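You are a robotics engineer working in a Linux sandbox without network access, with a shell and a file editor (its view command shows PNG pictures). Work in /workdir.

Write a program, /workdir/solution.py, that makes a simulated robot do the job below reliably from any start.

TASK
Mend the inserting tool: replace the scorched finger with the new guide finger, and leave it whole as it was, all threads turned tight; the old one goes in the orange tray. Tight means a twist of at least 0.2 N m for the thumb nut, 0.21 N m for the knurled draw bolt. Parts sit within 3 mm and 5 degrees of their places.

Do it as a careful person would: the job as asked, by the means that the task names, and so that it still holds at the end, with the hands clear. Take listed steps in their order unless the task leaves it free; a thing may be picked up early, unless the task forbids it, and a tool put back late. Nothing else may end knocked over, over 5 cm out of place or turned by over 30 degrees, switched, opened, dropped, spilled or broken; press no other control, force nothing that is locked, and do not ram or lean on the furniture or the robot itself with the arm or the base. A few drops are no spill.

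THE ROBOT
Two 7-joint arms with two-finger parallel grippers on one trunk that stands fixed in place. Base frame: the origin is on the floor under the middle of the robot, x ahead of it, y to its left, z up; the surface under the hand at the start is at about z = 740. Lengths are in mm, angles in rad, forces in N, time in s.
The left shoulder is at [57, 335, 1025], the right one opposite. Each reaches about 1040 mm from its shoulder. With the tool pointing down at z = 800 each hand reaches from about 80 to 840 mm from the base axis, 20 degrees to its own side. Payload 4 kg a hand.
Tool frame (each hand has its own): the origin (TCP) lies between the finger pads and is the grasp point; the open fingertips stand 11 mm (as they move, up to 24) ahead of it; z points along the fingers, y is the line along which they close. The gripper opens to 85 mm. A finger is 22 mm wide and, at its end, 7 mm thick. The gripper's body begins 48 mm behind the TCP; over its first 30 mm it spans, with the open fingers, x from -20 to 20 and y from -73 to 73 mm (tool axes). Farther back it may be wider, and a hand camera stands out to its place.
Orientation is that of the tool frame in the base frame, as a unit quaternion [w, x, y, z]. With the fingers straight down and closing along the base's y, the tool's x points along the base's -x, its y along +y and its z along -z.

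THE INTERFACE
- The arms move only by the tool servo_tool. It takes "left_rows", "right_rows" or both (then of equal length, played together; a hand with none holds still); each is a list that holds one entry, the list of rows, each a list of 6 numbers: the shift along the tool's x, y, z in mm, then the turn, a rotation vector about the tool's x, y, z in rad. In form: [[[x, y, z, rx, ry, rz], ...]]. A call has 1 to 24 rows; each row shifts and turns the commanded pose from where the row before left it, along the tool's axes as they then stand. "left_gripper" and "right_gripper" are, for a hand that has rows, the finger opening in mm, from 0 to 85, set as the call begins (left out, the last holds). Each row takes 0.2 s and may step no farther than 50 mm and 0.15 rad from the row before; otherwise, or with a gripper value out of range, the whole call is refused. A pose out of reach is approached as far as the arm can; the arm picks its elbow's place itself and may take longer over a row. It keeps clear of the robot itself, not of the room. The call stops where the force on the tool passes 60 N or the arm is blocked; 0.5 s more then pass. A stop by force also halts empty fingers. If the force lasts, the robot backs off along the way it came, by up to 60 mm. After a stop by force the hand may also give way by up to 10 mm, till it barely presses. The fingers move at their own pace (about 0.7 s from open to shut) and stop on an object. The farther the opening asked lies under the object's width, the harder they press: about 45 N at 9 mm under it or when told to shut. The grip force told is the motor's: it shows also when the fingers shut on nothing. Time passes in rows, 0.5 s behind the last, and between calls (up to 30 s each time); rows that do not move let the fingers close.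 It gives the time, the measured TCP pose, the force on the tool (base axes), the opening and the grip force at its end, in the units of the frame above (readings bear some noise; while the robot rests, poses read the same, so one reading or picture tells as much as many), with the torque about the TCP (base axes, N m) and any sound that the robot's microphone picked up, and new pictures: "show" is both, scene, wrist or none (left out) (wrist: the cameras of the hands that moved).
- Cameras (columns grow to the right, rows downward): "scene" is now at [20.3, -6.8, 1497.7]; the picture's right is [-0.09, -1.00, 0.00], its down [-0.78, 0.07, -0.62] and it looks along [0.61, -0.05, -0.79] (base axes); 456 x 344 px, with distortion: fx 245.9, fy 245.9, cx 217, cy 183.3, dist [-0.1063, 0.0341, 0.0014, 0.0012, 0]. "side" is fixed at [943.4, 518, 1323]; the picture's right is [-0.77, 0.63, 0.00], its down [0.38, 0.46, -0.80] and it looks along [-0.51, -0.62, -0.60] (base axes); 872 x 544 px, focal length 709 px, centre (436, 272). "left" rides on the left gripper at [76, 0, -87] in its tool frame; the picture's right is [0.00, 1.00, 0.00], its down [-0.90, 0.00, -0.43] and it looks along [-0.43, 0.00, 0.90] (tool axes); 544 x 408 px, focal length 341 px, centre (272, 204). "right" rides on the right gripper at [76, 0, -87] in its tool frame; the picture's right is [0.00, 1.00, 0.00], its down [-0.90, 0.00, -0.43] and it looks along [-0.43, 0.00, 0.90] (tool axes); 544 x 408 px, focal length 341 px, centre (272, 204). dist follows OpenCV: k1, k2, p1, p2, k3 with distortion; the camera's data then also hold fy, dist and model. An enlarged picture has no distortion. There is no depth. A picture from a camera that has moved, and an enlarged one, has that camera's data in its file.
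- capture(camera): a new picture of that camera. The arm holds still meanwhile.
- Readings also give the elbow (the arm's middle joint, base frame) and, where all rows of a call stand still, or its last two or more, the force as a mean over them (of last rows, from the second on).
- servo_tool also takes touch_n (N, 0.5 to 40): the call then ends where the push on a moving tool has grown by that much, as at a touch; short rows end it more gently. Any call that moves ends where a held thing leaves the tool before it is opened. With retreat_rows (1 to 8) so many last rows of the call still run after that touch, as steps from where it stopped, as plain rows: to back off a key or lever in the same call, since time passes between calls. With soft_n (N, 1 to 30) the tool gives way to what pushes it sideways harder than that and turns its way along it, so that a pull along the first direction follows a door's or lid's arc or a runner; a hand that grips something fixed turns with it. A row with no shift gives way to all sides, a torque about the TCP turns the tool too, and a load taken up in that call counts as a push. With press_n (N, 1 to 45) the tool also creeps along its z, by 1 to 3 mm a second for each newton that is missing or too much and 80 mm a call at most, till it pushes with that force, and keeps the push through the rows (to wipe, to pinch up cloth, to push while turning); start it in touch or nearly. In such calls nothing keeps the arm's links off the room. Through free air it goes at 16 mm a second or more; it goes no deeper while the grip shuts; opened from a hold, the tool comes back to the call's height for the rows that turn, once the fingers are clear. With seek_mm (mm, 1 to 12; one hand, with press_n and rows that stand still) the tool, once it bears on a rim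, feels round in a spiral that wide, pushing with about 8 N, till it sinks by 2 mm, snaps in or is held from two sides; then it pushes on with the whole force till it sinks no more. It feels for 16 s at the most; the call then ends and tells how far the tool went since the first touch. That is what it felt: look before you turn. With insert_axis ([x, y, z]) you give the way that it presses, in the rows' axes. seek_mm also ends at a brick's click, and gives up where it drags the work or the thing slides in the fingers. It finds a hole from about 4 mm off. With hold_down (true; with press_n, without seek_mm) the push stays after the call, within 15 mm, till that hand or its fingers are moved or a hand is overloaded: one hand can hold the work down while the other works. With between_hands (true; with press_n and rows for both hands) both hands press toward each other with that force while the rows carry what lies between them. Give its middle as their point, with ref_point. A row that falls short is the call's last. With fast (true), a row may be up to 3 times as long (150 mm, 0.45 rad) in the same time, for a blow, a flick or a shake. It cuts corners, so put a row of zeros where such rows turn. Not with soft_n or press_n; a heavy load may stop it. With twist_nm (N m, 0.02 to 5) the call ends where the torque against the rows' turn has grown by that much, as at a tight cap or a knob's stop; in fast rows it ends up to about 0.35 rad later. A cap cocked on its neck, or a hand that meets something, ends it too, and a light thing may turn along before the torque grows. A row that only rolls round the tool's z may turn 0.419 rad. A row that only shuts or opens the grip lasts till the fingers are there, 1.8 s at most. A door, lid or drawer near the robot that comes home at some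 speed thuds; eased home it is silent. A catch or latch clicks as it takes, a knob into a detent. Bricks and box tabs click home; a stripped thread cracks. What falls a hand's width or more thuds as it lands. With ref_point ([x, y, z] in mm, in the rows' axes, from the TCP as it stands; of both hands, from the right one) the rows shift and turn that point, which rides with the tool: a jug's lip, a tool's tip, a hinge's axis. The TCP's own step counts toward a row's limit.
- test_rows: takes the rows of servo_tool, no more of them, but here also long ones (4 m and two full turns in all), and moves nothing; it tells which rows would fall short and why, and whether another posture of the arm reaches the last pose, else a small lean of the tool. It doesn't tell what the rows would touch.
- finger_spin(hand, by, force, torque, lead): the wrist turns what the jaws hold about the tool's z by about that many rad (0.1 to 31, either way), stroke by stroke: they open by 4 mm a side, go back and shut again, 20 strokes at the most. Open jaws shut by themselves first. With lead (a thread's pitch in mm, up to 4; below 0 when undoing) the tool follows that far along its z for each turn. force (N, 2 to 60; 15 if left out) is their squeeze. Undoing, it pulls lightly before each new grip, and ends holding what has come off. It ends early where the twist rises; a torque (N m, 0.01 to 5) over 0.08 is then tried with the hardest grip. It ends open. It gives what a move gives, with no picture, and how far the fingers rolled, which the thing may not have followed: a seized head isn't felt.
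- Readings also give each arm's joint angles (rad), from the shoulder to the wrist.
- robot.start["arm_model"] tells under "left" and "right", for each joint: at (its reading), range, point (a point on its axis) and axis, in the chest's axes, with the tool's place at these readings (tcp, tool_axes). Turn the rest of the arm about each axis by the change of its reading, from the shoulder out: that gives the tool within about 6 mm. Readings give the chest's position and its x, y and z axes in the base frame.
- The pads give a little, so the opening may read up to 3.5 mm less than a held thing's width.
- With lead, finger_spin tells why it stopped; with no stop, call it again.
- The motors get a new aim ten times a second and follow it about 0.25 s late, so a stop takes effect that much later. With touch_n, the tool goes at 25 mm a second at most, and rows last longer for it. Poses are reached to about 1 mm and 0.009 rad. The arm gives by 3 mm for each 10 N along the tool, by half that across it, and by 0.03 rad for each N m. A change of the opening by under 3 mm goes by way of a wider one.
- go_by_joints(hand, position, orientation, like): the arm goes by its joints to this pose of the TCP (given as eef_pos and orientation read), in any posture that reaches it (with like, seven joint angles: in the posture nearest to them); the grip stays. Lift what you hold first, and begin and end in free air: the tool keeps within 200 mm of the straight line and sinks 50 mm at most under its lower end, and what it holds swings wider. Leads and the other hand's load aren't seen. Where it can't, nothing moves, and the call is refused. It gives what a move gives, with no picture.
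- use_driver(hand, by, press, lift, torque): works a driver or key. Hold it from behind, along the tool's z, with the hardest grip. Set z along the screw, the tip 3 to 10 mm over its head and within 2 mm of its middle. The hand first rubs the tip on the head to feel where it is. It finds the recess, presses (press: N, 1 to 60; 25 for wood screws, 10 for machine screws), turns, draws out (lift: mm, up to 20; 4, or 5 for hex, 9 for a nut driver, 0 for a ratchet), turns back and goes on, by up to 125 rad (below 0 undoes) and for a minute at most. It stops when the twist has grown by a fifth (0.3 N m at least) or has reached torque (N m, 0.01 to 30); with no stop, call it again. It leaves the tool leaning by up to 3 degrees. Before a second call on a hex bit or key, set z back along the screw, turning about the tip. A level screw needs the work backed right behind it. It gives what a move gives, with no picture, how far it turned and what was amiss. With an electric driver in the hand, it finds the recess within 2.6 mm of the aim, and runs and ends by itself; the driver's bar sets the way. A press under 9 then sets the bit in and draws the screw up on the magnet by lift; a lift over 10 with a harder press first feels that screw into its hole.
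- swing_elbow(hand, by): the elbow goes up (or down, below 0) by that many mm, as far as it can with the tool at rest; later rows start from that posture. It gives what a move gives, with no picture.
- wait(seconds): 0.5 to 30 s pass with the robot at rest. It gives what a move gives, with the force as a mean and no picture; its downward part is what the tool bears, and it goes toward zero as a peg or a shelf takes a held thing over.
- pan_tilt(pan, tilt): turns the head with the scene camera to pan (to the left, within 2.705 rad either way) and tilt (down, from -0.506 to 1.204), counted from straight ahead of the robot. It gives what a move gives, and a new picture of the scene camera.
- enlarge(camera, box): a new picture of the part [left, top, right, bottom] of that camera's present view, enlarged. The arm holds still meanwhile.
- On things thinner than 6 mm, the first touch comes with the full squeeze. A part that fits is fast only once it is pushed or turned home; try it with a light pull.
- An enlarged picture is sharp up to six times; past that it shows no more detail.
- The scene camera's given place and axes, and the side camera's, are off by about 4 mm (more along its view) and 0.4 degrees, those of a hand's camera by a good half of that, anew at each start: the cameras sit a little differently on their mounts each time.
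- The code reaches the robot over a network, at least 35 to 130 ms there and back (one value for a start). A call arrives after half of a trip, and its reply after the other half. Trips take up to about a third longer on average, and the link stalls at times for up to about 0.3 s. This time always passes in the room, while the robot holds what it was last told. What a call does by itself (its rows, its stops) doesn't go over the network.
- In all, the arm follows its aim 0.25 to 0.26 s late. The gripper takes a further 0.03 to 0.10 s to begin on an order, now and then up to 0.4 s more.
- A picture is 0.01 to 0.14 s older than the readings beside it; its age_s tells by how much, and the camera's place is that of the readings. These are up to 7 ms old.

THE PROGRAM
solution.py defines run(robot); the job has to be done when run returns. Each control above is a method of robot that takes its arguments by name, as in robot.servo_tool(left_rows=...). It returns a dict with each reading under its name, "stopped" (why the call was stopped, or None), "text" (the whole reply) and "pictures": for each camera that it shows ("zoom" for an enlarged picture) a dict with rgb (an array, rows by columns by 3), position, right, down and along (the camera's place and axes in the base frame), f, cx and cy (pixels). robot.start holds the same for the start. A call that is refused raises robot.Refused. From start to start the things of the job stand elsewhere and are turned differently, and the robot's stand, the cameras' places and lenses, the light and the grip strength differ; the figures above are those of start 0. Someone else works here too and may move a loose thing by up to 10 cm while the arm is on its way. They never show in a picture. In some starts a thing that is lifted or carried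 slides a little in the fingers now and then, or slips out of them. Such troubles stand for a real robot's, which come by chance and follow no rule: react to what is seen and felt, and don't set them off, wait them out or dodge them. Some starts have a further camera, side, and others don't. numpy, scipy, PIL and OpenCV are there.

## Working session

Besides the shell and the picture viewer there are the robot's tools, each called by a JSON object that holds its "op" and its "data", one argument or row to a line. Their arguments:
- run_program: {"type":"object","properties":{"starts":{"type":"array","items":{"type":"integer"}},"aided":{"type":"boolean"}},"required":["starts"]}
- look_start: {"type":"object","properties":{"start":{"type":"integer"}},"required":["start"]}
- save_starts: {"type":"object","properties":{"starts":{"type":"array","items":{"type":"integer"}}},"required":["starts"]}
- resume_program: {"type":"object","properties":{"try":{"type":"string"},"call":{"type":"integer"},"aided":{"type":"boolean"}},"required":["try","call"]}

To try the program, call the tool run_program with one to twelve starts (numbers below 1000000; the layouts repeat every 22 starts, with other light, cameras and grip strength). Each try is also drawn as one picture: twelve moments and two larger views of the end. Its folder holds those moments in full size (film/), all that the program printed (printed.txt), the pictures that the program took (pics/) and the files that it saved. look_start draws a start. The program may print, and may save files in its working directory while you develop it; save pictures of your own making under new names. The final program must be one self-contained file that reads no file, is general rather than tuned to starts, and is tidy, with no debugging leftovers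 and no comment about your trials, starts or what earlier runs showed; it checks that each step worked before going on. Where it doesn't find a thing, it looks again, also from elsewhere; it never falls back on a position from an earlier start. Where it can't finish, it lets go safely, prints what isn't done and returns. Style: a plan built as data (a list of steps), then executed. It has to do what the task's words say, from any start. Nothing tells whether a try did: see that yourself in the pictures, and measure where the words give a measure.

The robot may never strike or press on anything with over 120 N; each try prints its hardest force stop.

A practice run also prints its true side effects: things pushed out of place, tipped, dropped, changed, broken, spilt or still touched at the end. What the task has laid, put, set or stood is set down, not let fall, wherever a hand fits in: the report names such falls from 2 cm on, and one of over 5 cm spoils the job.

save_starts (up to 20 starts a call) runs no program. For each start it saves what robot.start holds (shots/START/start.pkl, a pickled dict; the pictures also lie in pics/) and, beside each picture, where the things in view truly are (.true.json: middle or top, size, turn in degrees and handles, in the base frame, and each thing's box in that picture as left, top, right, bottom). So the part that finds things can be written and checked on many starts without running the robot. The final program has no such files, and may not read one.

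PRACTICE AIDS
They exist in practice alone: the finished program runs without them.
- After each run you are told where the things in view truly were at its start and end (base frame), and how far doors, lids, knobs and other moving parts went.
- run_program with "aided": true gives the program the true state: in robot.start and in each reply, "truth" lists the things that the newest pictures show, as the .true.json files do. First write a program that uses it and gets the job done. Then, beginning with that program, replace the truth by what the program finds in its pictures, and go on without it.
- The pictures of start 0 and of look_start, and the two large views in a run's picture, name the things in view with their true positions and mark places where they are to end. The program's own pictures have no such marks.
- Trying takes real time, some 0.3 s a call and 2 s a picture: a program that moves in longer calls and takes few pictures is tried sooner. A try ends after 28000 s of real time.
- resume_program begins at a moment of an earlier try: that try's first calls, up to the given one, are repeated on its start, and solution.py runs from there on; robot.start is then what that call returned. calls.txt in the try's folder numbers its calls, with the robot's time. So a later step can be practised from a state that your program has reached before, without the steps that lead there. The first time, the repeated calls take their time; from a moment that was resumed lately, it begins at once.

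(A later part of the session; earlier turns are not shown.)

```bash
cd /workdir && cat src/c_see.py
```

```text
# ---------------------------------------------------------------- seeing

BENCH_GREY = np.array([0.43, 0.455, 0.5], np.float32)


def within(x, low, high, soft):
    return np.clip(0.5 + np.minimum(x - low, high - x) / soft, 0, 1)


class View:
    """A picture with its camera. Colours are judged against the table's colour in it."""

    def __init__(self, picture, table=None):
        self.f = np.array([picture["f"], picture.get("fy", picture["f"])])
        self.centre = np.array([picture["cx"], picture["cy"]]) - 0.5
        rgb = np.asarray(picture["rgb"], np.float32) / 255
        if picture.get("dist") is not None:
            K = np.r_[np.c_[np.diag(self.f), self.centre], [UP]]
            rgb = cv2.undistort(rgb, K, np.array(picture["dist"], float))
        self.rgb = cv2.GaussianBlur(rgb, (0, 0), 0.7)
        self.lab = cv2.cvtColor(self.rgb, cv2.COLOR_RGB2Lab)
        self.size = np.array(rgb.shape[1::-1])
        self.given = np.array(picture["position"]), np.c_[picture["right"], picture["down"], picture["along"]]
        self.origin, self.axes = self.given
        self.table, self.maps = self.commonest_grey() if table is None else table, {}
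        self.hidden = np.zeros(rgb.shape[:2], np.uint8)

    def commonest_grey(self):
        colours = self.rgb[::4, ::4].reshape(-1, 3)
        r, g, b = np.log((colours + 0.01) / BENCH_GREY).T
        grey = (np.abs(r - b + 0.05) < 0.25) & (np.abs(g - (r + b) / 2) < 0.05) & (np.abs(g) < 0.5)
        return np.median(colours[grey], 0) if grey.any() else BENCH_GREY

    def remount(self, mount, shift=0.0):
        """Correct the given camera pose by a shift and a turn in the camera's own axes."""
        origin, axes = self.given
        self.origin, self.axes = origin + axes @ mount[:3] + shift, axes @ turn(mount[3:])

    def pixel(self, points):
        local = (np.asarray(points, float) - self.origin) @ self.axes
        return self.centre + self.f * local[..., :2] / np.maximum(local[..., 2:], 1.0)

    def ground(self, pixel, z):
        ray = self.axes @ np.r_[(pixel - self.centre) / self.f, 1]
        return self.origin + ray * (z - self.origin[2]) / min(ray[2], -1e-3)

    def shows(self, pixels, hidden=None):
        """Which pixels lie in the picture and are not hidden."""
        seen = np.all((pixels >= 3) & (pixels <= self.size - 4), -1)
        columns, rows = pixels[seen].round().astype(int).T
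        seen[seen] = (self.hidden if hidden is None else hidden)[rows, columns] == 0
        return seen

    @staticmethod
    def sample(image, pixels):
        return cv2.remap(image, pixels.astype(np.float32), None, cv2.INTER_LINEAR)

    @staticmethod
    def fill(image, pixels, value, margin=0):
        polygon = (np.clip(pixels, -2000, 2000) * 8).round().astype(np.int32)
        cv2.fillConvexPoly(image, polygon, value, shift=3)
        if margin:
            cv2.polylines(image, [polygon], True, value, 2 * margin, shift=3)

    def hulls(self, shape, p=np.zeros(3), Q=LEVEL):
        """Each piece with the points and the pixels of its outline, the lowest piece first."""
        for piece in sorted(shape, key=lambda piece: round((piece.points @ Q[2]).max(), 1)):
            pixels = self.pixel(piece.points @ Q.T + p)
            order = cv2.convexHull(pixels.astype(np.float32), returnPoints=False)[:, 0]
            yield piece, piece.points[order], pixels[order]

    def mask(self, pieces, margin=0):
        covered = np.zeros_like(self.hidden)
        for _, _, pixels in self.hulls(pieces):
            self.fill(covered, pixels, 1, margin)
        return covered

    def likeness(self, colour):
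        """For each pixel, how well it fits one of COLOURS or "table", from 0 to 1."""
        if colour not in self.maps:
            rgb = self.rgb * (BENCH_GREY / self.table)
            if colour == "table":
                r, g, b = np.moveaxis(np.log((cv2.blur(rgb, (3, 3)) + 0.01) / (BENCH_GREY + 0.01)), 2, 0)
                like = (within(r - b, -0.25, 0.13, 0.06) * within(g - (r + b) / 2, -0.08, 0.05, 0.03)
                        * within(g, -0.55, 0.55, 0.2))
            else:
                h, s, v = np.moveaxis(cv2.cvtColor(rgb.astype(np.float32), cv2.COLOR_RGB2HSV), 2, 0)
                h0, h1, s0, s1, v0, v1 = COLOURS[colour]
                like = within((h + 90) % 360 - 90, h0, h1, 8) * within(s, s0, s1, 0.1) * within(v, v0, v1, 0.1)
                table = self.likeness("table")
                if colour == "black":
                    darker = (v + 0.01) / (cv2.morphologyEx(v, cv2.MORPH_CLOSE, np.ones((41, 41))) + 0.01)
                    table = table * within(darker, 0.8, 9, 0.1)
                like = like * (1 - table)
            self.maps[colour] = like.astype(np.float32)
        return self.maps[colour]

    def match(self, kind, p, Q, slack, taken):
        """Slide the thing's coloured silhouette by up to slack pixels: the best score and position."""
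        middle = p + Q @ kind.middle
        pixels = self.pixel(kind.points @ Q.T + p)
        step = max(1.0, np.ptp(pixels, axis=0).max() / 56)
        corner, slide = pixels.min(0) - 4 * step, int(np.ceil(slack / step))
        width, height = (np.ptp(pixels, axis=0) / step).astype(int) + 9
        names = [None, *sorted({piece.colour for piece in kind.shape} - {None})]
        labels = np.zeros((height, width), np.uint8)
        for piece, _, outline in self.hulls(kind.shape, p, Q):
            self.fill(labels, (outline - corner) / step, 1 + names.index(piece.colour))
        body = (labels > 0).astype(np.uint8)
        rim = cv2.dilate(body, np.ones((7, 7))) - cv2.dilate(body, np.ones((3, 3)))
        warp = np.c_[np.eye(2) * step, corner - slide * step]

        def window(image, outside):
            return cv2.warpAffine(image, warp, (width + 2 * slide, height + 2 * slide),
                                  flags=cv2.INTER_LINEAR | cv2.WARP_INVERSE_MAP, borderValue=outside)

        def mean(image, area):
            return np.maximum(cv2.matchTemplate(image, np.float32(area / max(area.sum(), 1)), cv2.TM_CCORR), 0)

        unseen, others = window(self.hidden, 1) > 0, window(taken, 0) > 0
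        likes = [window(self.likeness(name), 0) * ~others for name in names[1:]]
        score = 1
        for k, like in enumerate(likes):
            score = score * mean(np.where(unseen, np.float32(0.3), like), labels == k + 2) ** (1 / len(likes))
        apart = 0.7 * (1 - np.max(likes, 0)) + 0.3 * np.maximum(window(self.likeness("table"), 0), others)
        score = score * mean(np.where(unseen, 0.7, apart).astype(np.float32), rim)
        row, column = np.unravel_index(np.argmax(score), score.shape)
        found = self.ground(self.pixel(middle) + (np.array([column, row]) - slide) * step, middle[2])
        return float(score[row, column]), p + found - middle

    def search(self, kind, attitudes, level, taken):
        """The best score and pose of a thing that rests at a level in one of the attitudes."""
        colours = {piece.colour for piece in kind.shape} - {None}
        seen = [self.likeness(colour) * (self.hidden + taken == 0) > 0.5 for colour in colours]
        scarce = min(seen, key=np.sum)
        tries = [(0.0, np.zeros(3), LEVEL)]
        for column, row in itertools.product(*(range(40, size, 80) for size in self.size)):
            spot = self.ground(np.array([column, row]), level)
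            if scarce[max(row - 70, 0):row + 70, max(column - 70, 0):column + 70].sum() < 8 or norm(flat(spot)) > 1300:
                continue
            for Q in attitudes:
                tries.append((*self.match(kind, kind.resting(spot, Q), Q, 48, taken), Q))
        score, p, Q = max(tries, key=lambda found: found[0])
        return self.match_near(kind, p, Q, taken) if score > 0 else (score, p, Q)

    def match_near(self, kind, p, Q, taken):
        """The best score and pose close to a given one."""
        middle, tries = p + Q @ kind.middle, []
        for angle in np.radians((0, -3, 3, -6, 6, -9, 9) if kind.fold or Q[2, 2] < 0.9 else (0,)):
            turned = about_z(angle) @ Q
            tries.append((*self.match(kind, middle - turned @ kind.middle, turned, 14, taken), turned))
        return max(tries, key=lambda found: found[0])

    def outline(self, shape, p, Q):
        """Points (in the shape's axes) along the visible outlines, with their outward normals."""
        points, normals, covered = [], [], self.hidden.copy()
        for piece, corners, pixels in reversed(list(self.hulls(shape, p, Q))):
            if piece.traced:
                sides = np.roll(pixels, -1, 0) - pixels
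                lengths = np.linalg.norm(sides, axis=1) + 1e-9
                ends = np.cumsum(lengths)
                s = np.linspace(0, ends[-1], int(np.clip(ends[-1] / 3, 10, 140)), endpoint=False)
                k = np.searchsorted(ends, s, side="right")
                t = (1 - (ends[k] - s) / lengths[k])[:, None]
                seen = self.shows(pixels[k] + t * sides[k], covered)
                points.append(((1 - t) * corners[k] + t * np.roll(corners, -1, 0)[k])[seen])
                normals.append((sides[k, ::-1] * [1, -1] / lengths[k, None])[seen])
            self.fill(covered, pixels, 1, margin=2 if piece.solid or piece.colour else 1)
        return np.concatenate(points), np.concatenate(normals)

    def edges(self, spots, normals, reach):
        """The strongest colour edge within reach along each normal: its offset and a weight."""
        steps = np.arange(-reach - 1.5, reach + 1.6, 0.5)
        across = normals[:, None, ::-1] * [1, -1]
        line = spots[:, None] + steps[:, None] * normals[:, None]
        colours = sum(self.sample(self.lab, line + k * across) for k in (-1, 0, 1)) * [0.2, 0.33, 0.33]
        slope = np.linalg.norm(colours[:, 4:] - colours[:, :-4], axis=2)
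        steps, rows = steps[2:-2], np.arange(len(spots))
        k = 1 + np.argmax((slope * (1 - 0.4 * (steps / (reach + 0.5)) ** 2))[:, 1:-1], 1)
        a, b, c = slope[rows, k - 1], slope[rows, k], slope[rows, k + 1]
        peak = (b >= a) & (b >= c)
        shift = np.where(peak, 0.25 * (a - c) / np.minimum(a - 2 * b + c, -1e-6), 0)
        return steps[k] + shift, peak * np.clip((b - 1.2) / 4, 0, 1)


def fit_edges(views, shape, pose_of, spread, reaches=(6, 4, 2.5, 2, 2)):
    """Adjust the values behind pose_of, from 0, until the shape's outlines lie on the pictures' edges.

    Spread tells how far off each value may be. Returns the values and the share of the outline
    that the pictures bear out."""
    spread = np.array(spread, float)
    values = np.zeros(len(spread))
    for reach in reaches:
        p, Q = pose_of(values)
        marks = []
        for view in views:
            points, normals = view.outline(shape, p, Q)
            if len(points) < 8:
                return values, 0.0
            spots = view.pixel(points @ Q.T + p)
            offset, weight = view.edges(spots, normals, reach)
            marks.append((view, points, normals, spots + normals * offset[:, None], weight))

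        def misses(values):
            p, Q = pose_of(values)
            return np.concatenate([np.sum((view.pixel(points @ Q.T + p) - edge) * normals, 1)
                                   for view, points, normals, edge, _ in marks])

        weight = np.concatenate([mark[-1] for mark in marks])
        miss = misses(values)
        slopes = np.array([(misses(values + 0.01 * step) - miss) / 0.01 for step in np.diag(spread)]).T
        step = np.zeros(len(values))
        for scale in np.geomspace(reach, reach / 4, 6):
            w = weight / (1 + ((miss + slopes @ step) / scale) ** 2) ** 2
            stiffness = slopes.T @ (w[:, None] * slopes) + np.eye(len(step))
            step = -np.linalg.solve(stiffness, slopes.T @ (w * miss) + values / spread)
        values = values + step * spread
    return values, float(np.mean(weight * (np.abs(misses(values)) < 1.2)))


def fit_pose(views, kind, p, Q, shift=(5, 5, 0.2), twist=(1e-3, 1e-3, 0.1)):
    """Refine a thing's pose about its middle: the share of its outline borne out, and the pose."""
    middle = p + Q @ kind.middle

    def pose_of(values):
        turned = turn(values[3:]) @ Q
        return middle + values[:3] - turned @ kind.middle, turned

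    spins = kind.fold or Q[2, 2] < 0.9
    values, support = fit_edges(views, kind.shape, pose_of, [*shift, *twist[:2], twist[2] if spins else 1e-6])
    return (support, *pose_of(values))


def best_fit(view, kind, p, Q, sink=0.2):
    """The best of several fits that begin round a rough pose."""
    starts = [p] + [p + 2.5 * heading(a) for a in around(4)]
    return max((fit_pose([view], kind, start, Q, (5, 5, sink)) for start in starts), key=lambda fit: fit[0])
```

```bash
cd /workdir && cat src/d_arm.py src/e_bench.py
```

```text
# ---------------------------------------------------------------- one arm

class Arm:
    """Keeps track of an arm's commanded pose and moves it to poses in the base frame."""

    def __init__(self, robot, side):
        self.robot, self.side = robot, side
        model = robot.start["arm_model"][side]
        joints, axes = np.array(model["point"]), np.array(model["axis"])
        self.shoulder = np.array(robot.start["chest position"]) + at(joints[0], joints[1][2])
        self.upper, self.fore = norm(joints[3] - joints[1]), norm(joints[5] - joints[3])
        self.wrist = norm(np.array(model["tcp"]) - joints[5])
        self.roll_sign = np.sign(axes[6] @ np.array(model["tool_axes"][2]))
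        self.outward = 1.0 if side == "left" else -1.0
        self.mount = self.table = None      # of the hand camera, once it is calibrated
        self.shift = np.zeros(3)            # makes this arm's readings agree with the other's
        self.held = self.hold = None        # the thing in the hand and the grip on it
        self.read(robot.start)
        self.resync()

    def read(self, reply):
        def get(name):
            return reply[f"{self.side}_{name}"]

        w, x, y, z = get("orientation")
        self.p, self.R = np.array(get("eef_pos")) + self.shift, Rotation.from_quat([x, y, z, w]).as_matrix()
        self.force = np.array(reply.get(f"{self.side}_mean force", get("force")))
        self.twist = float(np.array(get("wrist_torque")) @ UP)
        self.opening, self.roll = get("opening"), self.roll_sign * get("joint angles")[6]
        self.stopped = reply.get("stopped") or ("out of reach" if "out of reach" in reply.get("text", "") else "")

    def resync(self):
        """Take the commanded pose from the measured one, less what the arm gives under load."""
        push = self.R.T @ self.force if norm(self.force) > 2 else np.zeros(3)
        self.aim_p, self.aim_R = self.p - self.R @ (push * [0.15, 0.15, 0.3]), self.R
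        self.fixes = 1

    def posture(self, p, R):
        """Spare reach, wrist bend and wrist roll at a pose, with the elbow up and a little out."""
        reach = p - self.wrist * R[:, 2] - self.shoulder
        d = norm(reach)
        u = reach / d
        along = min((d * d + self.upper ** 2 - self.fore ** 2) / (2 * d), self.upper)
        up = unit(UP - u * u[2])
        elbow = 0.94 * up + 0.34 * self.outward * np.cross(up, u)
        x, y, z = R.T @ unit(reach - along * u - np.sqrt(self.upper ** 2 - along ** 2) * elbow)
        return self.upper + self.fore - d, np.arccos(np.clip(z, -1, 1)), np.arctan2(-y, x)

    def strain(self, p, R):
        """How awkward a pose is: about 1 where it nears a limit of the arm, far more beyond."""
        spare, bend, roll = self.posture(p, R)
        excess = np.array([(10 - spare) / 6, (spare - 330) / 30, (bend - 1.9) / 0.1,
                           (0.4 - bend) / 0.12, (abs(roll - 0.25 * self.outward) - 2.3) / 0.2])
        return float(np.exp(np.minimum(excess, 30)).sum())

    def eased(self, p, R, spare=14):
        """R, leaned towards the shoulder as far as it takes to bring p within reach."""
        axis = np.cross(UP, unit(flat(self.shoulder - p)))
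        for lean in np.arange(0, 1.2, 0.01):
            if self.posture(p, turn(axis * lean) @ R)[0] >= spare:
                return turn(axis * lean) @ R
        return R

    def rolled(self, p, R, roll):
        """R, turned about its own z so that the wrist has this roll."""
        return R @ about_z(roll - self.posture(p, R)[2])

    def path(self, p0, R0, p, R, speed):
        """Poses, a row apart, up to (p, R), rolling the way that keeps the wrist in range."""
        lean = swing(R0[:, 2], R[:, 2])
        roll = turn_of((turn(lean) @ R0).T @ R)[2]

        def pose(t, roll):
            return p0 + t * (p - p0), turn(t * lean) @ R0 @ about_z(t * roll)

        def winding(roll):
            rolls = np.unwrap([self.posture(*pose(t, roll))[2] for t in np.linspace(0, 1, 13)])
            return abs(rolls[-1] + 2 * np.pi * round((self.roll - rolls[0]) / (2 * np.pi)))

        if abs(roll) > 0.3:
            roll = min((roll, roll - np.sign(roll) * 2 * np.pi), key=winding)
        n = int(np.ceil(max(norm(p - p0) / (0.2 * speed), np.hypot(norm(lean), roll) / 0.135, 1)))
        return [pose(i / n, roll) for i in range(1, n + 1)]

    def servo(self, poses, opening=None, **options):
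        """Play poses; returns True if the call was stopped or fell short before their end."""
        if opening is not None:
            options[f"{self.side}_gripper"] = float(opening)
        for i in range(0, len(poses), 24):
            part = [(self.aim_p, self.aim_R)] + poses[i:i + 24]
            rows = [[float(v) for v in (*R0.T @ (p - p0), *turn_of(R0.T @ R))]
                    for (p0, R0), (p, R) in zip(part, part[1:])]
            self.read(self.robot.servo_tool(**{f"{self.side}_rows": [rows]}, **options))
            self.aim_p, self.aim_R = part[-1]
            if self.stopped:
                self.resync()
            elif norm(self.force) < 2.5:
                self.fixes = min(self.fixes + 1, 5)
                self.aim_p = self.aim_p + (self.p - self.aim_p) / self.fixes
                self.aim_R = turn(turn_of(self.R @ self.aim_R.T) / self.fixes) @ self.aim_R
            self.follow_load()
            if self.stopped:
                return True
        return False

    def follow_load(self):
        if self.held:
            thing = self.held
            thing.p, thing.Q = self.hold.part(self.p, self.R)
            if "left the tool" in self.stopped or self.opening < max(self.hold.width - 6, 1):
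                thing.place, self.held = "lost", None
                raise Slipped(f"the {thing.name} slipped out of the hand")

    def move(self, p, R=None, speed=200, opening=None, rest=0, **options):
        R = self.aim_R if R is None else R
        return self.servo(self.path(self.aim_p, self.aim_R, p, R, speed) + [(p, R)] * rest, opening, **options)

    def go(self, p, R=None, **options):
        """A move through free air that has to arrive."""
        if self.move(p, R, **options) and norm(self.p - p) > 3:
            raise Trouble(f"the {self.side} hand did not get to {np.round(p)}: {self.stopped}")

    def settle(self, p, R, within=0.6):
        """Trim what is left of the hand's error across the table."""
        for _ in range(2):
            error = flat(self.p - p)
            if np.abs(error).max() < within:
                break
            self.aim_p = at(p, self.aim_p[2]) + 0.75 * error
            self.go(p, R, rest=1)

    def rolling(self, angle, p):
        """Poses at p that turn the hand clockwise, as seen from the wrist."""
        n = int(np.ceil(abs(angle) / 0.41))
        return [(p, self.aim_R @ about_z(angle * i / n)) for i in range(1, n + 1)]

    def roll_to(self, R, sense):
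        """The roll, in this sense, that brings the hand round to R."""
        return sense * ((sense * turn_of(self.aim_R.T @ R)[2] + 0.5) % (2 * np.pi) - 0.5)

    def roll_by(self, angle, sink=0.0, **options):
        """Sink a little and then roll; returns how far the hand went."""
        p, R = self.aim_p - sink * UP, self.aim_R
        if self.servo([(p, R)] * bool(sink) + self.rolling(angle, p), **options):
            return -self.roll_to(R, -np.sign(angle))
        return angle

    def fingers(self, opening):
        self.servo([(self.aim_p, self.aim_R)], opening)

    def look(self):
        view = View(self.robot.capture(camera=self.side)["pictures"][self.side], self.table)
        view.remount(np.zeros(6) if self.mount is None else self.mount, self.shift)
        boxes = hand_boxes(self.opening)[:8] + [0, 0, 0, 1, 1, 1, 0]
        boxes[:, 3:6] += 0.7 * boxes[:, 6:]
        view.hidden = view.mask([Piece(block(2 * dx, 2 * dy, z - dz, z + dz, x, y)).moved(self.p, self.R)
                                 for x, y, z, dx, dy, dz, _ in boxes], margin=2)
        if self.held:
            view.hidden |= view.mask(self.held.pieces(), margin=12)
        return view


# ---------------------------------------------------------------- the bench

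class Bench:
    """What is known of the table: the things on it and where it has been seen bare."""

    CELL = 10.0

    def __init__(self, centre):
        steps = np.arange(-600, 601, self.CELL)
        self.cells = at(centre, TABLE) + np.array([[(x, y, 0) for y in steps] for x in steps])
        self.bare = np.zeros(self.cells.shape[:2], bool)
        self.things = {}
        self.unknown = np.zeros((0, 3))

    def add(self, thing):
        self.things[thing.name] = thing

    def others(self, thing=None):
        return [other for other in self.things.values() if other is not thing and other.place not in ("hand", "lost")]

    def pieces(self, without=None):
        return [piece for thing in self.others(without) for piece in thing.pieces()]

    def obstacles(self, without=None):
        return np.concatenate([self.unknown] + [piece.filling @ thing.Q.T + thing.p for thing in self.others(without)
                                                for piece in thing.kind.shape if piece.solid])

    def index(self, points):
        found = np.round((points[..., :2] - self.cells[0, 0, :2]) / self.CELL).astype(int)
        return tuple(np.moveaxis(np.clip(found, 0, len(self.cells) - 1), -1, 0))

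    def covered(self, without=None):
        covered = np.zeros(self.bare.shape, np.uint8)
        for piece in self.pieces(without):
            cv2.fillConvexPoly(covered, cv2.convexHull(np.int32(self.index(piece.points)[::-1]).T.copy()), 1)
        return covered > 0

    def note(self, view):
        """Mark the cells that the view shows as bare."""
        pixels = view.pixel(self.cells)
        seen = view.shows(pixels, view.hidden | view.mask(self.pieces(), margin=3))
        self.bare |= seen & (view.sample(cv2.erode(view.likeness("table"), np.ones((3, 3))), pixels) > 0.5)
        self.raise_unknown()

    def give_up(self, spot, radius):
        """Do not count on the table round this spot any more."""
        self.bare &= np.linalg.norm(self.cells - at(spot, TABLE), axis=2) > radius

    def raise_unknown(self):
        """Whatever stands beyond bare table, such as the leaflet, is taken to rise steeply from its edge."""
        known = ndimage.binary_closing(self.bare | ndimage.binary_dilation(self.covered(), iterations=2))
        heights = np.minimum(2 * self.CELL * ndimage.distance_transform_edt(~known), 270)
        towards = -self.cells * [1, 1, 0] / np.maximum(np.linalg.norm(self.cells[..., :2], axis=2, keepdims=True), 1)
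        beyond = sum(self.bare[self.index(self.cells + towards * d)].astype(int) for d in range(20, 420, 20)) > 2
        beyond[1::2] = beyond[:, 1::2] = False
        self.unknown = (self.cells + heights[..., None] * UP)[beyond & (heights > 25)]

    def is_table(self, spot):
        return ndimage.binary_dilation(self.bare | self.covered(), iterations=2)[self.index(spot)]

    def spots(self, thing, radius):
        """Bare spots with this much room round them, each with a cost that grows as the room shrinks."""
        room = self.CELL * ndimage.distance_transform_edt(self.bare & ~self.covered(thing)) - radius
        room[1::2] = room[:, 1::2] = 0
        return [(1.5 * np.exp((28 - r) / 18), spot) for r, spot in zip(room[room > 27], self.cells[room > 27])]
```

```bash
cd /workdir && sed -n 1,330p src/f_job.py
```

```text
# ---------------------------------------------------------------- the worker

@dataclass
class Move:
    """A way to bring a part somewhere."""
    cost: float
    arm: Arm
    grip: Grip
    p: np.ndarray
    Q: np.ndarray


FEELING_ROUND = [r * heading(a + r) for r, count in ((0, 1), (1.6, 6), (3.2, 10)) for a in around(count)]


def crowding(boxes, p, R, points):
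    return 2 * np.exp(min(-clearance(boxes, p, R, points) / 2.5, 30))


class Worker:
    """The skills that the plan is made of. One arm works at a time while the other waits aside."""

    HOVER = 35          # the hand stops this far over a grip before it goes in
    STROKE = 4.6        # how far the wrist turns a thread in one go
    ENOUGH = 0.31       # a twist (N m) that is safely over what counts as tight
    TRIES = 5

    def __init__(self, robot):
        self.robot = robot
        self.arms = [Arm(robot, side) for side in ("left", "right")]
        self.arm = self.bench = self.body = None
        self.turns = {}

    # ------------------------------------------------------------ moving about

    def travel(self, p, R, opening=None):
        """Go to a pose, no higher than it takes to clear everything on the way."""
        arm, points = self.arm, self.bench.obstacles() if self.bench else np.zeros((0, 3))
        boxes = np.r_[hand_boxes(arm.opening), hand_boxes(opening or arm.opening)]
        speed = 120 if arm.held else 220
        p0, R0 = arm.aim_p, arm.aim_R

        def gap(p, R):
            load = clearance(arm.held.kind.boxes, *arm.hold.part(p, R), points) if arm.held else 20
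            return min(clearance(boxes, p, R, points), load)

        routes = []
        for z in np.arange(min(p0[2], p[2]), 1080, 15).tolist() or [0]:
            start, end = at(p0, max(p0[2], z)), at(p, max(p[2], z))
            across = arm.path(start, R0, end, R, speed)
            least = min(gap(*pose) for pose in [(start, R0)] + across[:-1])
            routes.append((min(least, 8) - 0.02 * z, start, end, across))
            if least >= 8:
                break
        _, start, end, across = max(routes, key=lambda route: route[0])
        if start[2] > p0[2] + 1:
            arm.go(start, arm.eased(start, R0, 6), speed=speed)
        poses = across + (arm.path(end, R, p, R, speed) if end[2] > p[2] else [])
        poses = [(q, arm.eased(q, S, 6)) for q, S in poses[:-1]] + [(p, R)] * 2
        rows, last = [], (arm.aim_p, arm.aim_R)
        for pose in poses:
            rows, last = rows + arm.path(*last, *pose, 240), pose
        if arm.servo(rows, opening) and (norm(arm.p - p) > 3 or norm(turn_of(arm.R.T @ R)) > 0.03):
            raise Trouble(f"the {arm.side} hand did not get to {np.round(p)}: {arm.stopped}")

    def park(self, arm):
        self.arm = arm
        self.travel(np.array([250, 560 * arm.outward, 1100]), hand_axes(0.87 * arm.outward), 85)
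        self.arm = None

    def use(self, arm):
        if arm is not self.arm:
            if self.arm:
                self.park(self.arm)
            self.arm = arm
        if arm.mount is None and self.body:
            self.calibrate([self.look_at(self.body.p, 330, wide=True)])

    # ------------------------------------------------------------ looking

    def look_at(self, target, distance, wide=False, roll=None):
        """A picture from the hand camera. For a wide one the hand leans so that it looks straight down."""
        arm, points = self.arm, self.bench.obstacles()
        sight = np.array([76, 0, -87]) + distance * (unit([-0.33, 0, 0.94]) if wide else unit([-0.27, 0, 0.96]))
        options = []
        for yaw in around(18):
            R = hand_axes(yaw, -0.33 * wide)
            for _ in range(3):
                R = arm.eased(target - R @ sight, R, 18)
            p = target - R @ sight
            wanted = abs(arm.posture(p, R)[2] - (arm.roll if roll is None else roll))
            lean = np.arccos(-R[2, 2]) * (not wide)
            options.append((arm.strain(p, R) + crowding(hand_boxes(85), p, R, points) + 2 * lean
                            + wanted * (0.15 if roll is None else 3), p, R))
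        self.travel(*min(options, key=lambda option: option[0])[1:], None if arm.held else 85)
        return arm.look()

    def calibrate(self, views):
        """Find the hand camera's true seat, and the tool's place, from views all round the tool."""
        arm, body = self.arm, self.body
        shape = tool_with([name for name, thing in self.bench.things.items()
                           if name in ASSEMBLY and thing.place == "tool"]).shape
        views = views + [self.look_at(body.p + 25 * UP, 255, roll=roll) for roll in (0, -2.1, 2.1)]

        def pose_of(values):
            for view in views:
                view.remount(values[4:])
            return body.p + values[:3], about_z(values[3]) @ body.Q

        values, support = fit_edges(views, shape, pose_of, [5, 5, 2, 0.05, 2, 2, 2, 0.005, 0.005, 0.005],
                                    reaches=(10, 8, 6, 4, 2.5, 2, 2))
        if support < 0.55:
            raise Trouble("the tool does not look as it should")
        p, Q = pose_of(values)
        samples = [(view, view.pixel(np.r_[disc(100, 0), disc(115, 0)] + p)) for view in views]
        arm.table = np.median(np.concatenate([view.sample(view.rgb, spots[None])[0, view.shows(spots)]
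                                              for view, spots in samples]), 0)
        if all(other.mount is None for other in self.arms):
            self.place_tool(p, Q)
        else:
            arm.shift = body.p - p
            arm.p, arm.aim_p = arm.p + arm.shift, arm.aim_p + arm.shift
        arm.mount = values[4:]
        for view in views:
            view.table, view.maps = arm.table, {}
            view.remount(arm.mount, arm.shift)
            self.bench.note(view)

    def place_tool(self, p, Q):
        self.body = Thing("tool's body", BODY, p, Q)
        self.bench.add(self.body)
        for name, (kind, offset, angle) in ASSEMBLY.items():
            seat = p + Q @ offset, Q @ about_z(angle)
            self.bench.add(Thing(name, kind, *seat, seat, "tool"))

    def spot_in(self, view, kind, thing=None):
        """The pose of a thing of this kind on the table, or None. A known thing is tried in its place first."""
        taken = view.mask(self.bench.pieces(thing), margin=1)
        guesses = [lambda: view.search(kind, kind.attitudes, self.body.p[2], taken)]
        if thing and thing.place == "table":
            guesses.insert(0, lambda: view.match_near(kind, thing.p, thing.Q, taken))
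        for guess in guesses:
            score, p, Q = guess()
            if score > 0.3:
                support, p, Q = best_fit(view, kind, p, Q, 2 if kind is TRAY else 0.2)
                fixture = kind in (TRAY, HOLDER)
                plausible = norm(p - self.body.p) < 450 if fixture else self.bench.is_table(p + Q @ kind.middle)
                if score * support > 0.22 and plausible:
                    return p, Q
        return None

    def locate(self, thing):
        """Look closely at a thing on the table; where it is not, search round about."""
        kind, last = thing.kind, at(thing.middle, TABLE)
        distance = 190 + 0.7 * np.ptp(kind.points[:, :2], axis=0).max() + 0.3 * kind.points[:, 2].max()
        searches = [last, *(last + 200 * heading(a + bearing(-last)) for a in around(4))]
        close, roll = True, None
        for _ in range(4 + len(searches)):
            if close:
                view = self.look_at(thing.middle, distance, roll=roll)
            elif searches:
                view = self.look_at(searches.pop(0), 380, wide=True)
            else:
                break
            found = self.spot_in(view, kind, thing)
            if found:
                before, (p, Q) = thing.middle, found
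                if kind.fold and Q[:, 0] @ thing.Q[:, 0] < 0 and Q[2, 2] > 0.9:
                    Q = Q @ about_z(np.pi)
                elif not kind.fold and min(Q[2, 2], thing.Q[2, 2]) > 0.9:
                    Q = about_z(bearing(thing.Q[:, 0]))
                thing.p, thing.Q, thing.place = p, Q, "table"
                if close and norm(flat(thing.middle - before)) < 25:
                    return
            elif close:
                roll = -1.5 if self.arm.roll > 0 else 1.5
            close = bool(found)
        raise Trouble(f"the {thing.name} is nowhere to be seen")

    # ------------------------------------------------------------ planning a move

    def choose(self, thing, goals, arms):
        """The easiest arm, grip and goal for moving a thing. A goal is a cost and a pose."""
        kind, points = thing.kind, self.bench.obstacles(thing)
        goals = sorted(goals, key=lambda goal: goal[0])
        best = Move(40, None, None, None, None)

        def cost(arm, grip, p, Q, so_far):
            hand, R = grip.hand(p, Q)
            if R[2, 2] > -0.3 or abs(R[2, 1]) > 0.15:
                return np.inf
            seated = thing.seat is not None and norm(p - thing.seat[0]) < 10
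            rise = max(kind.rise * (seated or thing.place == "holder"), self.HOVER)
            so_far += arm.strain(hand, R) + 0.5 * arm.strain(hand + UP * rise, R)
            return so_far + crowding(hand_boxes(grip.opening), hand, R, points) if so_far < best.cost else np.inf

        if thing.place == "hand":
            picks = [(0, self.arm, self.arm.hold)]
        else:
            picks = [(cost(arm, grip, thing.p, thing.Q, grip.cost + 2.5 * (arm is not self.arm)), arm, grip)
                     for arm in arms for grip in kind.grips]
        for first, arm, grip in sorted(picks, key=lambda pick: pick[0]):
            for extra, p, Q in goals:
                if first + extra > best.cost - 0.3:
                    break
                if Q[2, 2] < 0.9:
                    Q = Q @ about_z(-grip.yaw)
                total = cost(arm, grip, p, Q, first + extra)
                if total < best.cost:
                    best = Move(total, arm, grip, p, Q)
        if best.arm is None:
            raise Trouble(f"neither hand can move the {thing.name} there")
        return best

    def table_goals(self, thing):
        kind, arm = thing.kind, self.arm
        if kind.lying:
            attitudes = lying_down(kind.lying, 12) + lying_down(-kind.lying, 12)
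        else:
            attitudes = [about_z(bearing(thing.Q[:, 0]) + a) for a in around(8)]
        spots = [(cost + norm(flat(spot - thing.p)) / 120, at(spot, self.body.p[2]))
                 for cost, spot in self.bench.spots(thing, self.footprint(thing))]
        spots.sort(key=lambda s: s[0] + arm.strain(s[1] + 130 * UP, hand_axes(bearing(s[1] - arm.shoulder))))
        return [(cost + 0.1 * norm(turn_of(Q @ thing.Q.T)), kind.resting(spot, Q), Q)
                for cost, spot in spots[:20] for Q in attitudes]

    @staticmethod
    def footprint(thing):
        points = thing.kind.points - thing.kind.middle
        return np.linalg.norm(points[:, :3 if thing.kind.lying else 2], axis=1).max()

    def seat_goals(self, thing):
        p, Q = thing.seat
        if thing.kind is NUT:
            Q = self.thread_pose(thing, 0)[1] @ hand_axes(0).T
        return [(0 if a == 0 or thing.kind.thread else 2.5, p + UP * thing.kind.thread, Q @ about_z(a))
                for a in around(thing.kind.fold or 12)]

    def tray_goals(self, thing):
        tray = self.bench.things["tray"]
        floor, goals = tray.p + 4 * UP, []
        for tilt, extra in ((70, 0), (62, 0.6), (52, 2), (40, 5)):
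            for Q in lying_down(-np.radians(tilt), 16):
                goals.append((extra, floor - 39 * unit(flat(Q[:, 2])) + 3 * UP, Q))
        return goals

    # ------------------------------------------------------------ handling parts

    def take(self, thing, grip):
        """Grip a thing and lift it free."""
        arm = self.arm
        p, R = grip.hand(thing.p, thing.Q)
        rise = thing.kind.rise if thing.place in ("tool", "holder") else 15
        self.travel(p + UP * self.HOVER, R, grip.opening)
        arm.settle(p + UP * self.HOVER, R)
        if arm.move(p, R, speed=25, touch_n=5) and arm.aim_p[2] > p[2] + 3:
            self.back_off()
            raise Slipped(f"the hand met something over the {thing.name}")
        arm.settle(p, R)
        arm.fingers(0)
        if not -4.5 < arm.opening - grip.width < 3:
            arm.fingers(grip.opening)
            self.back_off()
            raise Slipped(f"the fingers did not close on the {thing.name}")
        self.hold_on(thing, grip)
        for limit in (8, 14):
            if not arm.move(p + UP * rise, R, speed=25, touch_n=limit):
                return
        raise Trouble(f"the {thing.name} does not come free")

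    def hold_on(self, thing, grip):
        """Note how the thing sits between the shut fingers, which have centred it."""
        arm = self.arm
        offset, axes = thing.Q.T @ (arm.p - thing.p), thing.Q.T @ arm.aim_R
        arm.hold = replace(grip, offset=offset - axes[:, 1] * (offset @ axes[:, 1]), axes=axes)
        arm.held, thing.place = thing, "hand"

    def back_off(self):
        p = self.arm.aim_p + UP * self.HOVER
        self.arm.go(p, self.arm.eased(p, self.arm.aim_R, 6), speed=70)

    def let_go(self, place):
        arm = self.arm
        arm.held.place, arm.held = place, None
        arm.fingers(arm.hold.opening)
        self.back_off()

    def lower(self, p, R, limit):
        """Go down to just below p, gently at the end. Returns how far over p the hand was stopped."""
        arm = self.arm
        if not (arm.aim_p[2] > p[2] + 9 and arm.move(p + 6 * UP, R, speed=22, touch_n=limit)):
            arm.move(p - 7 * UP, R, speed=10, touch_n=limit)
        return arm.aim_p[2] - p[2]

    def is_free(self, spot, radius, colour):
        """Whether the hand camera shows nothing but this colour round a spot, apart from known things."""
        view, tray = self.arm.look(), self.bench.things["tray"]
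        known = view.mask(self.bench.pieces(tray if colour == "orange" else None), margin=8)
        area = view.mask([Piece(disc(radius, 0) + spot)]) > view.hidden | known
        return (view.likeness(colour)[area] < 0.2).sum() <= 0.08 * area.sum()

    def put_down(self, goals, place):
        """Set the held part down on the table or in the tray, after a last look at the spot."""
        arm, thing = self.arm, self.arm.held
        for _ in range(self.TRIES):
            move = self.choose(thing, goals(thing), [arm])
            hand, R = arm.hold.hand(move.p, move.Q)
            spot = move.p + move.Q @ thing.kind.middle
            if place == "tray":
                landing = self.bench.things["tray"].p + 4 * UP, 45, "orange"
            else:
                landing = at(spot, self.body.p[2]), self.footprint(thing) + 22, "table"
            self.travel(hand + self.HOVER * UP, R)
            if self.is_free(*landing):
                if -6 < self.lower(hand, R, 3) < 10:
                    thing.p, thing.Q = at(thing.p, move.p[2]), move.Q
                    return self.let_go(place)
                self.back_off()
            print(f"the place for the {thing.name} is not as it was; choosing anew")
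            if place == "tray":
                self.locate(self.bench.things["tray"])
            else:
                self.bench.give_up(spot, landing[1] + 20)
        raise Trouble(f"the {thing.name} could not be set down")

    def insert(self, p, Q):
        """Lower the held part into its seat, feeling round where it catches. Returns whether it went in."""
        arm, thing = self.arm, self.arm.held
        hand, R = arm.hold.hand(p, Q)
        if thing.kind is NUT:
```

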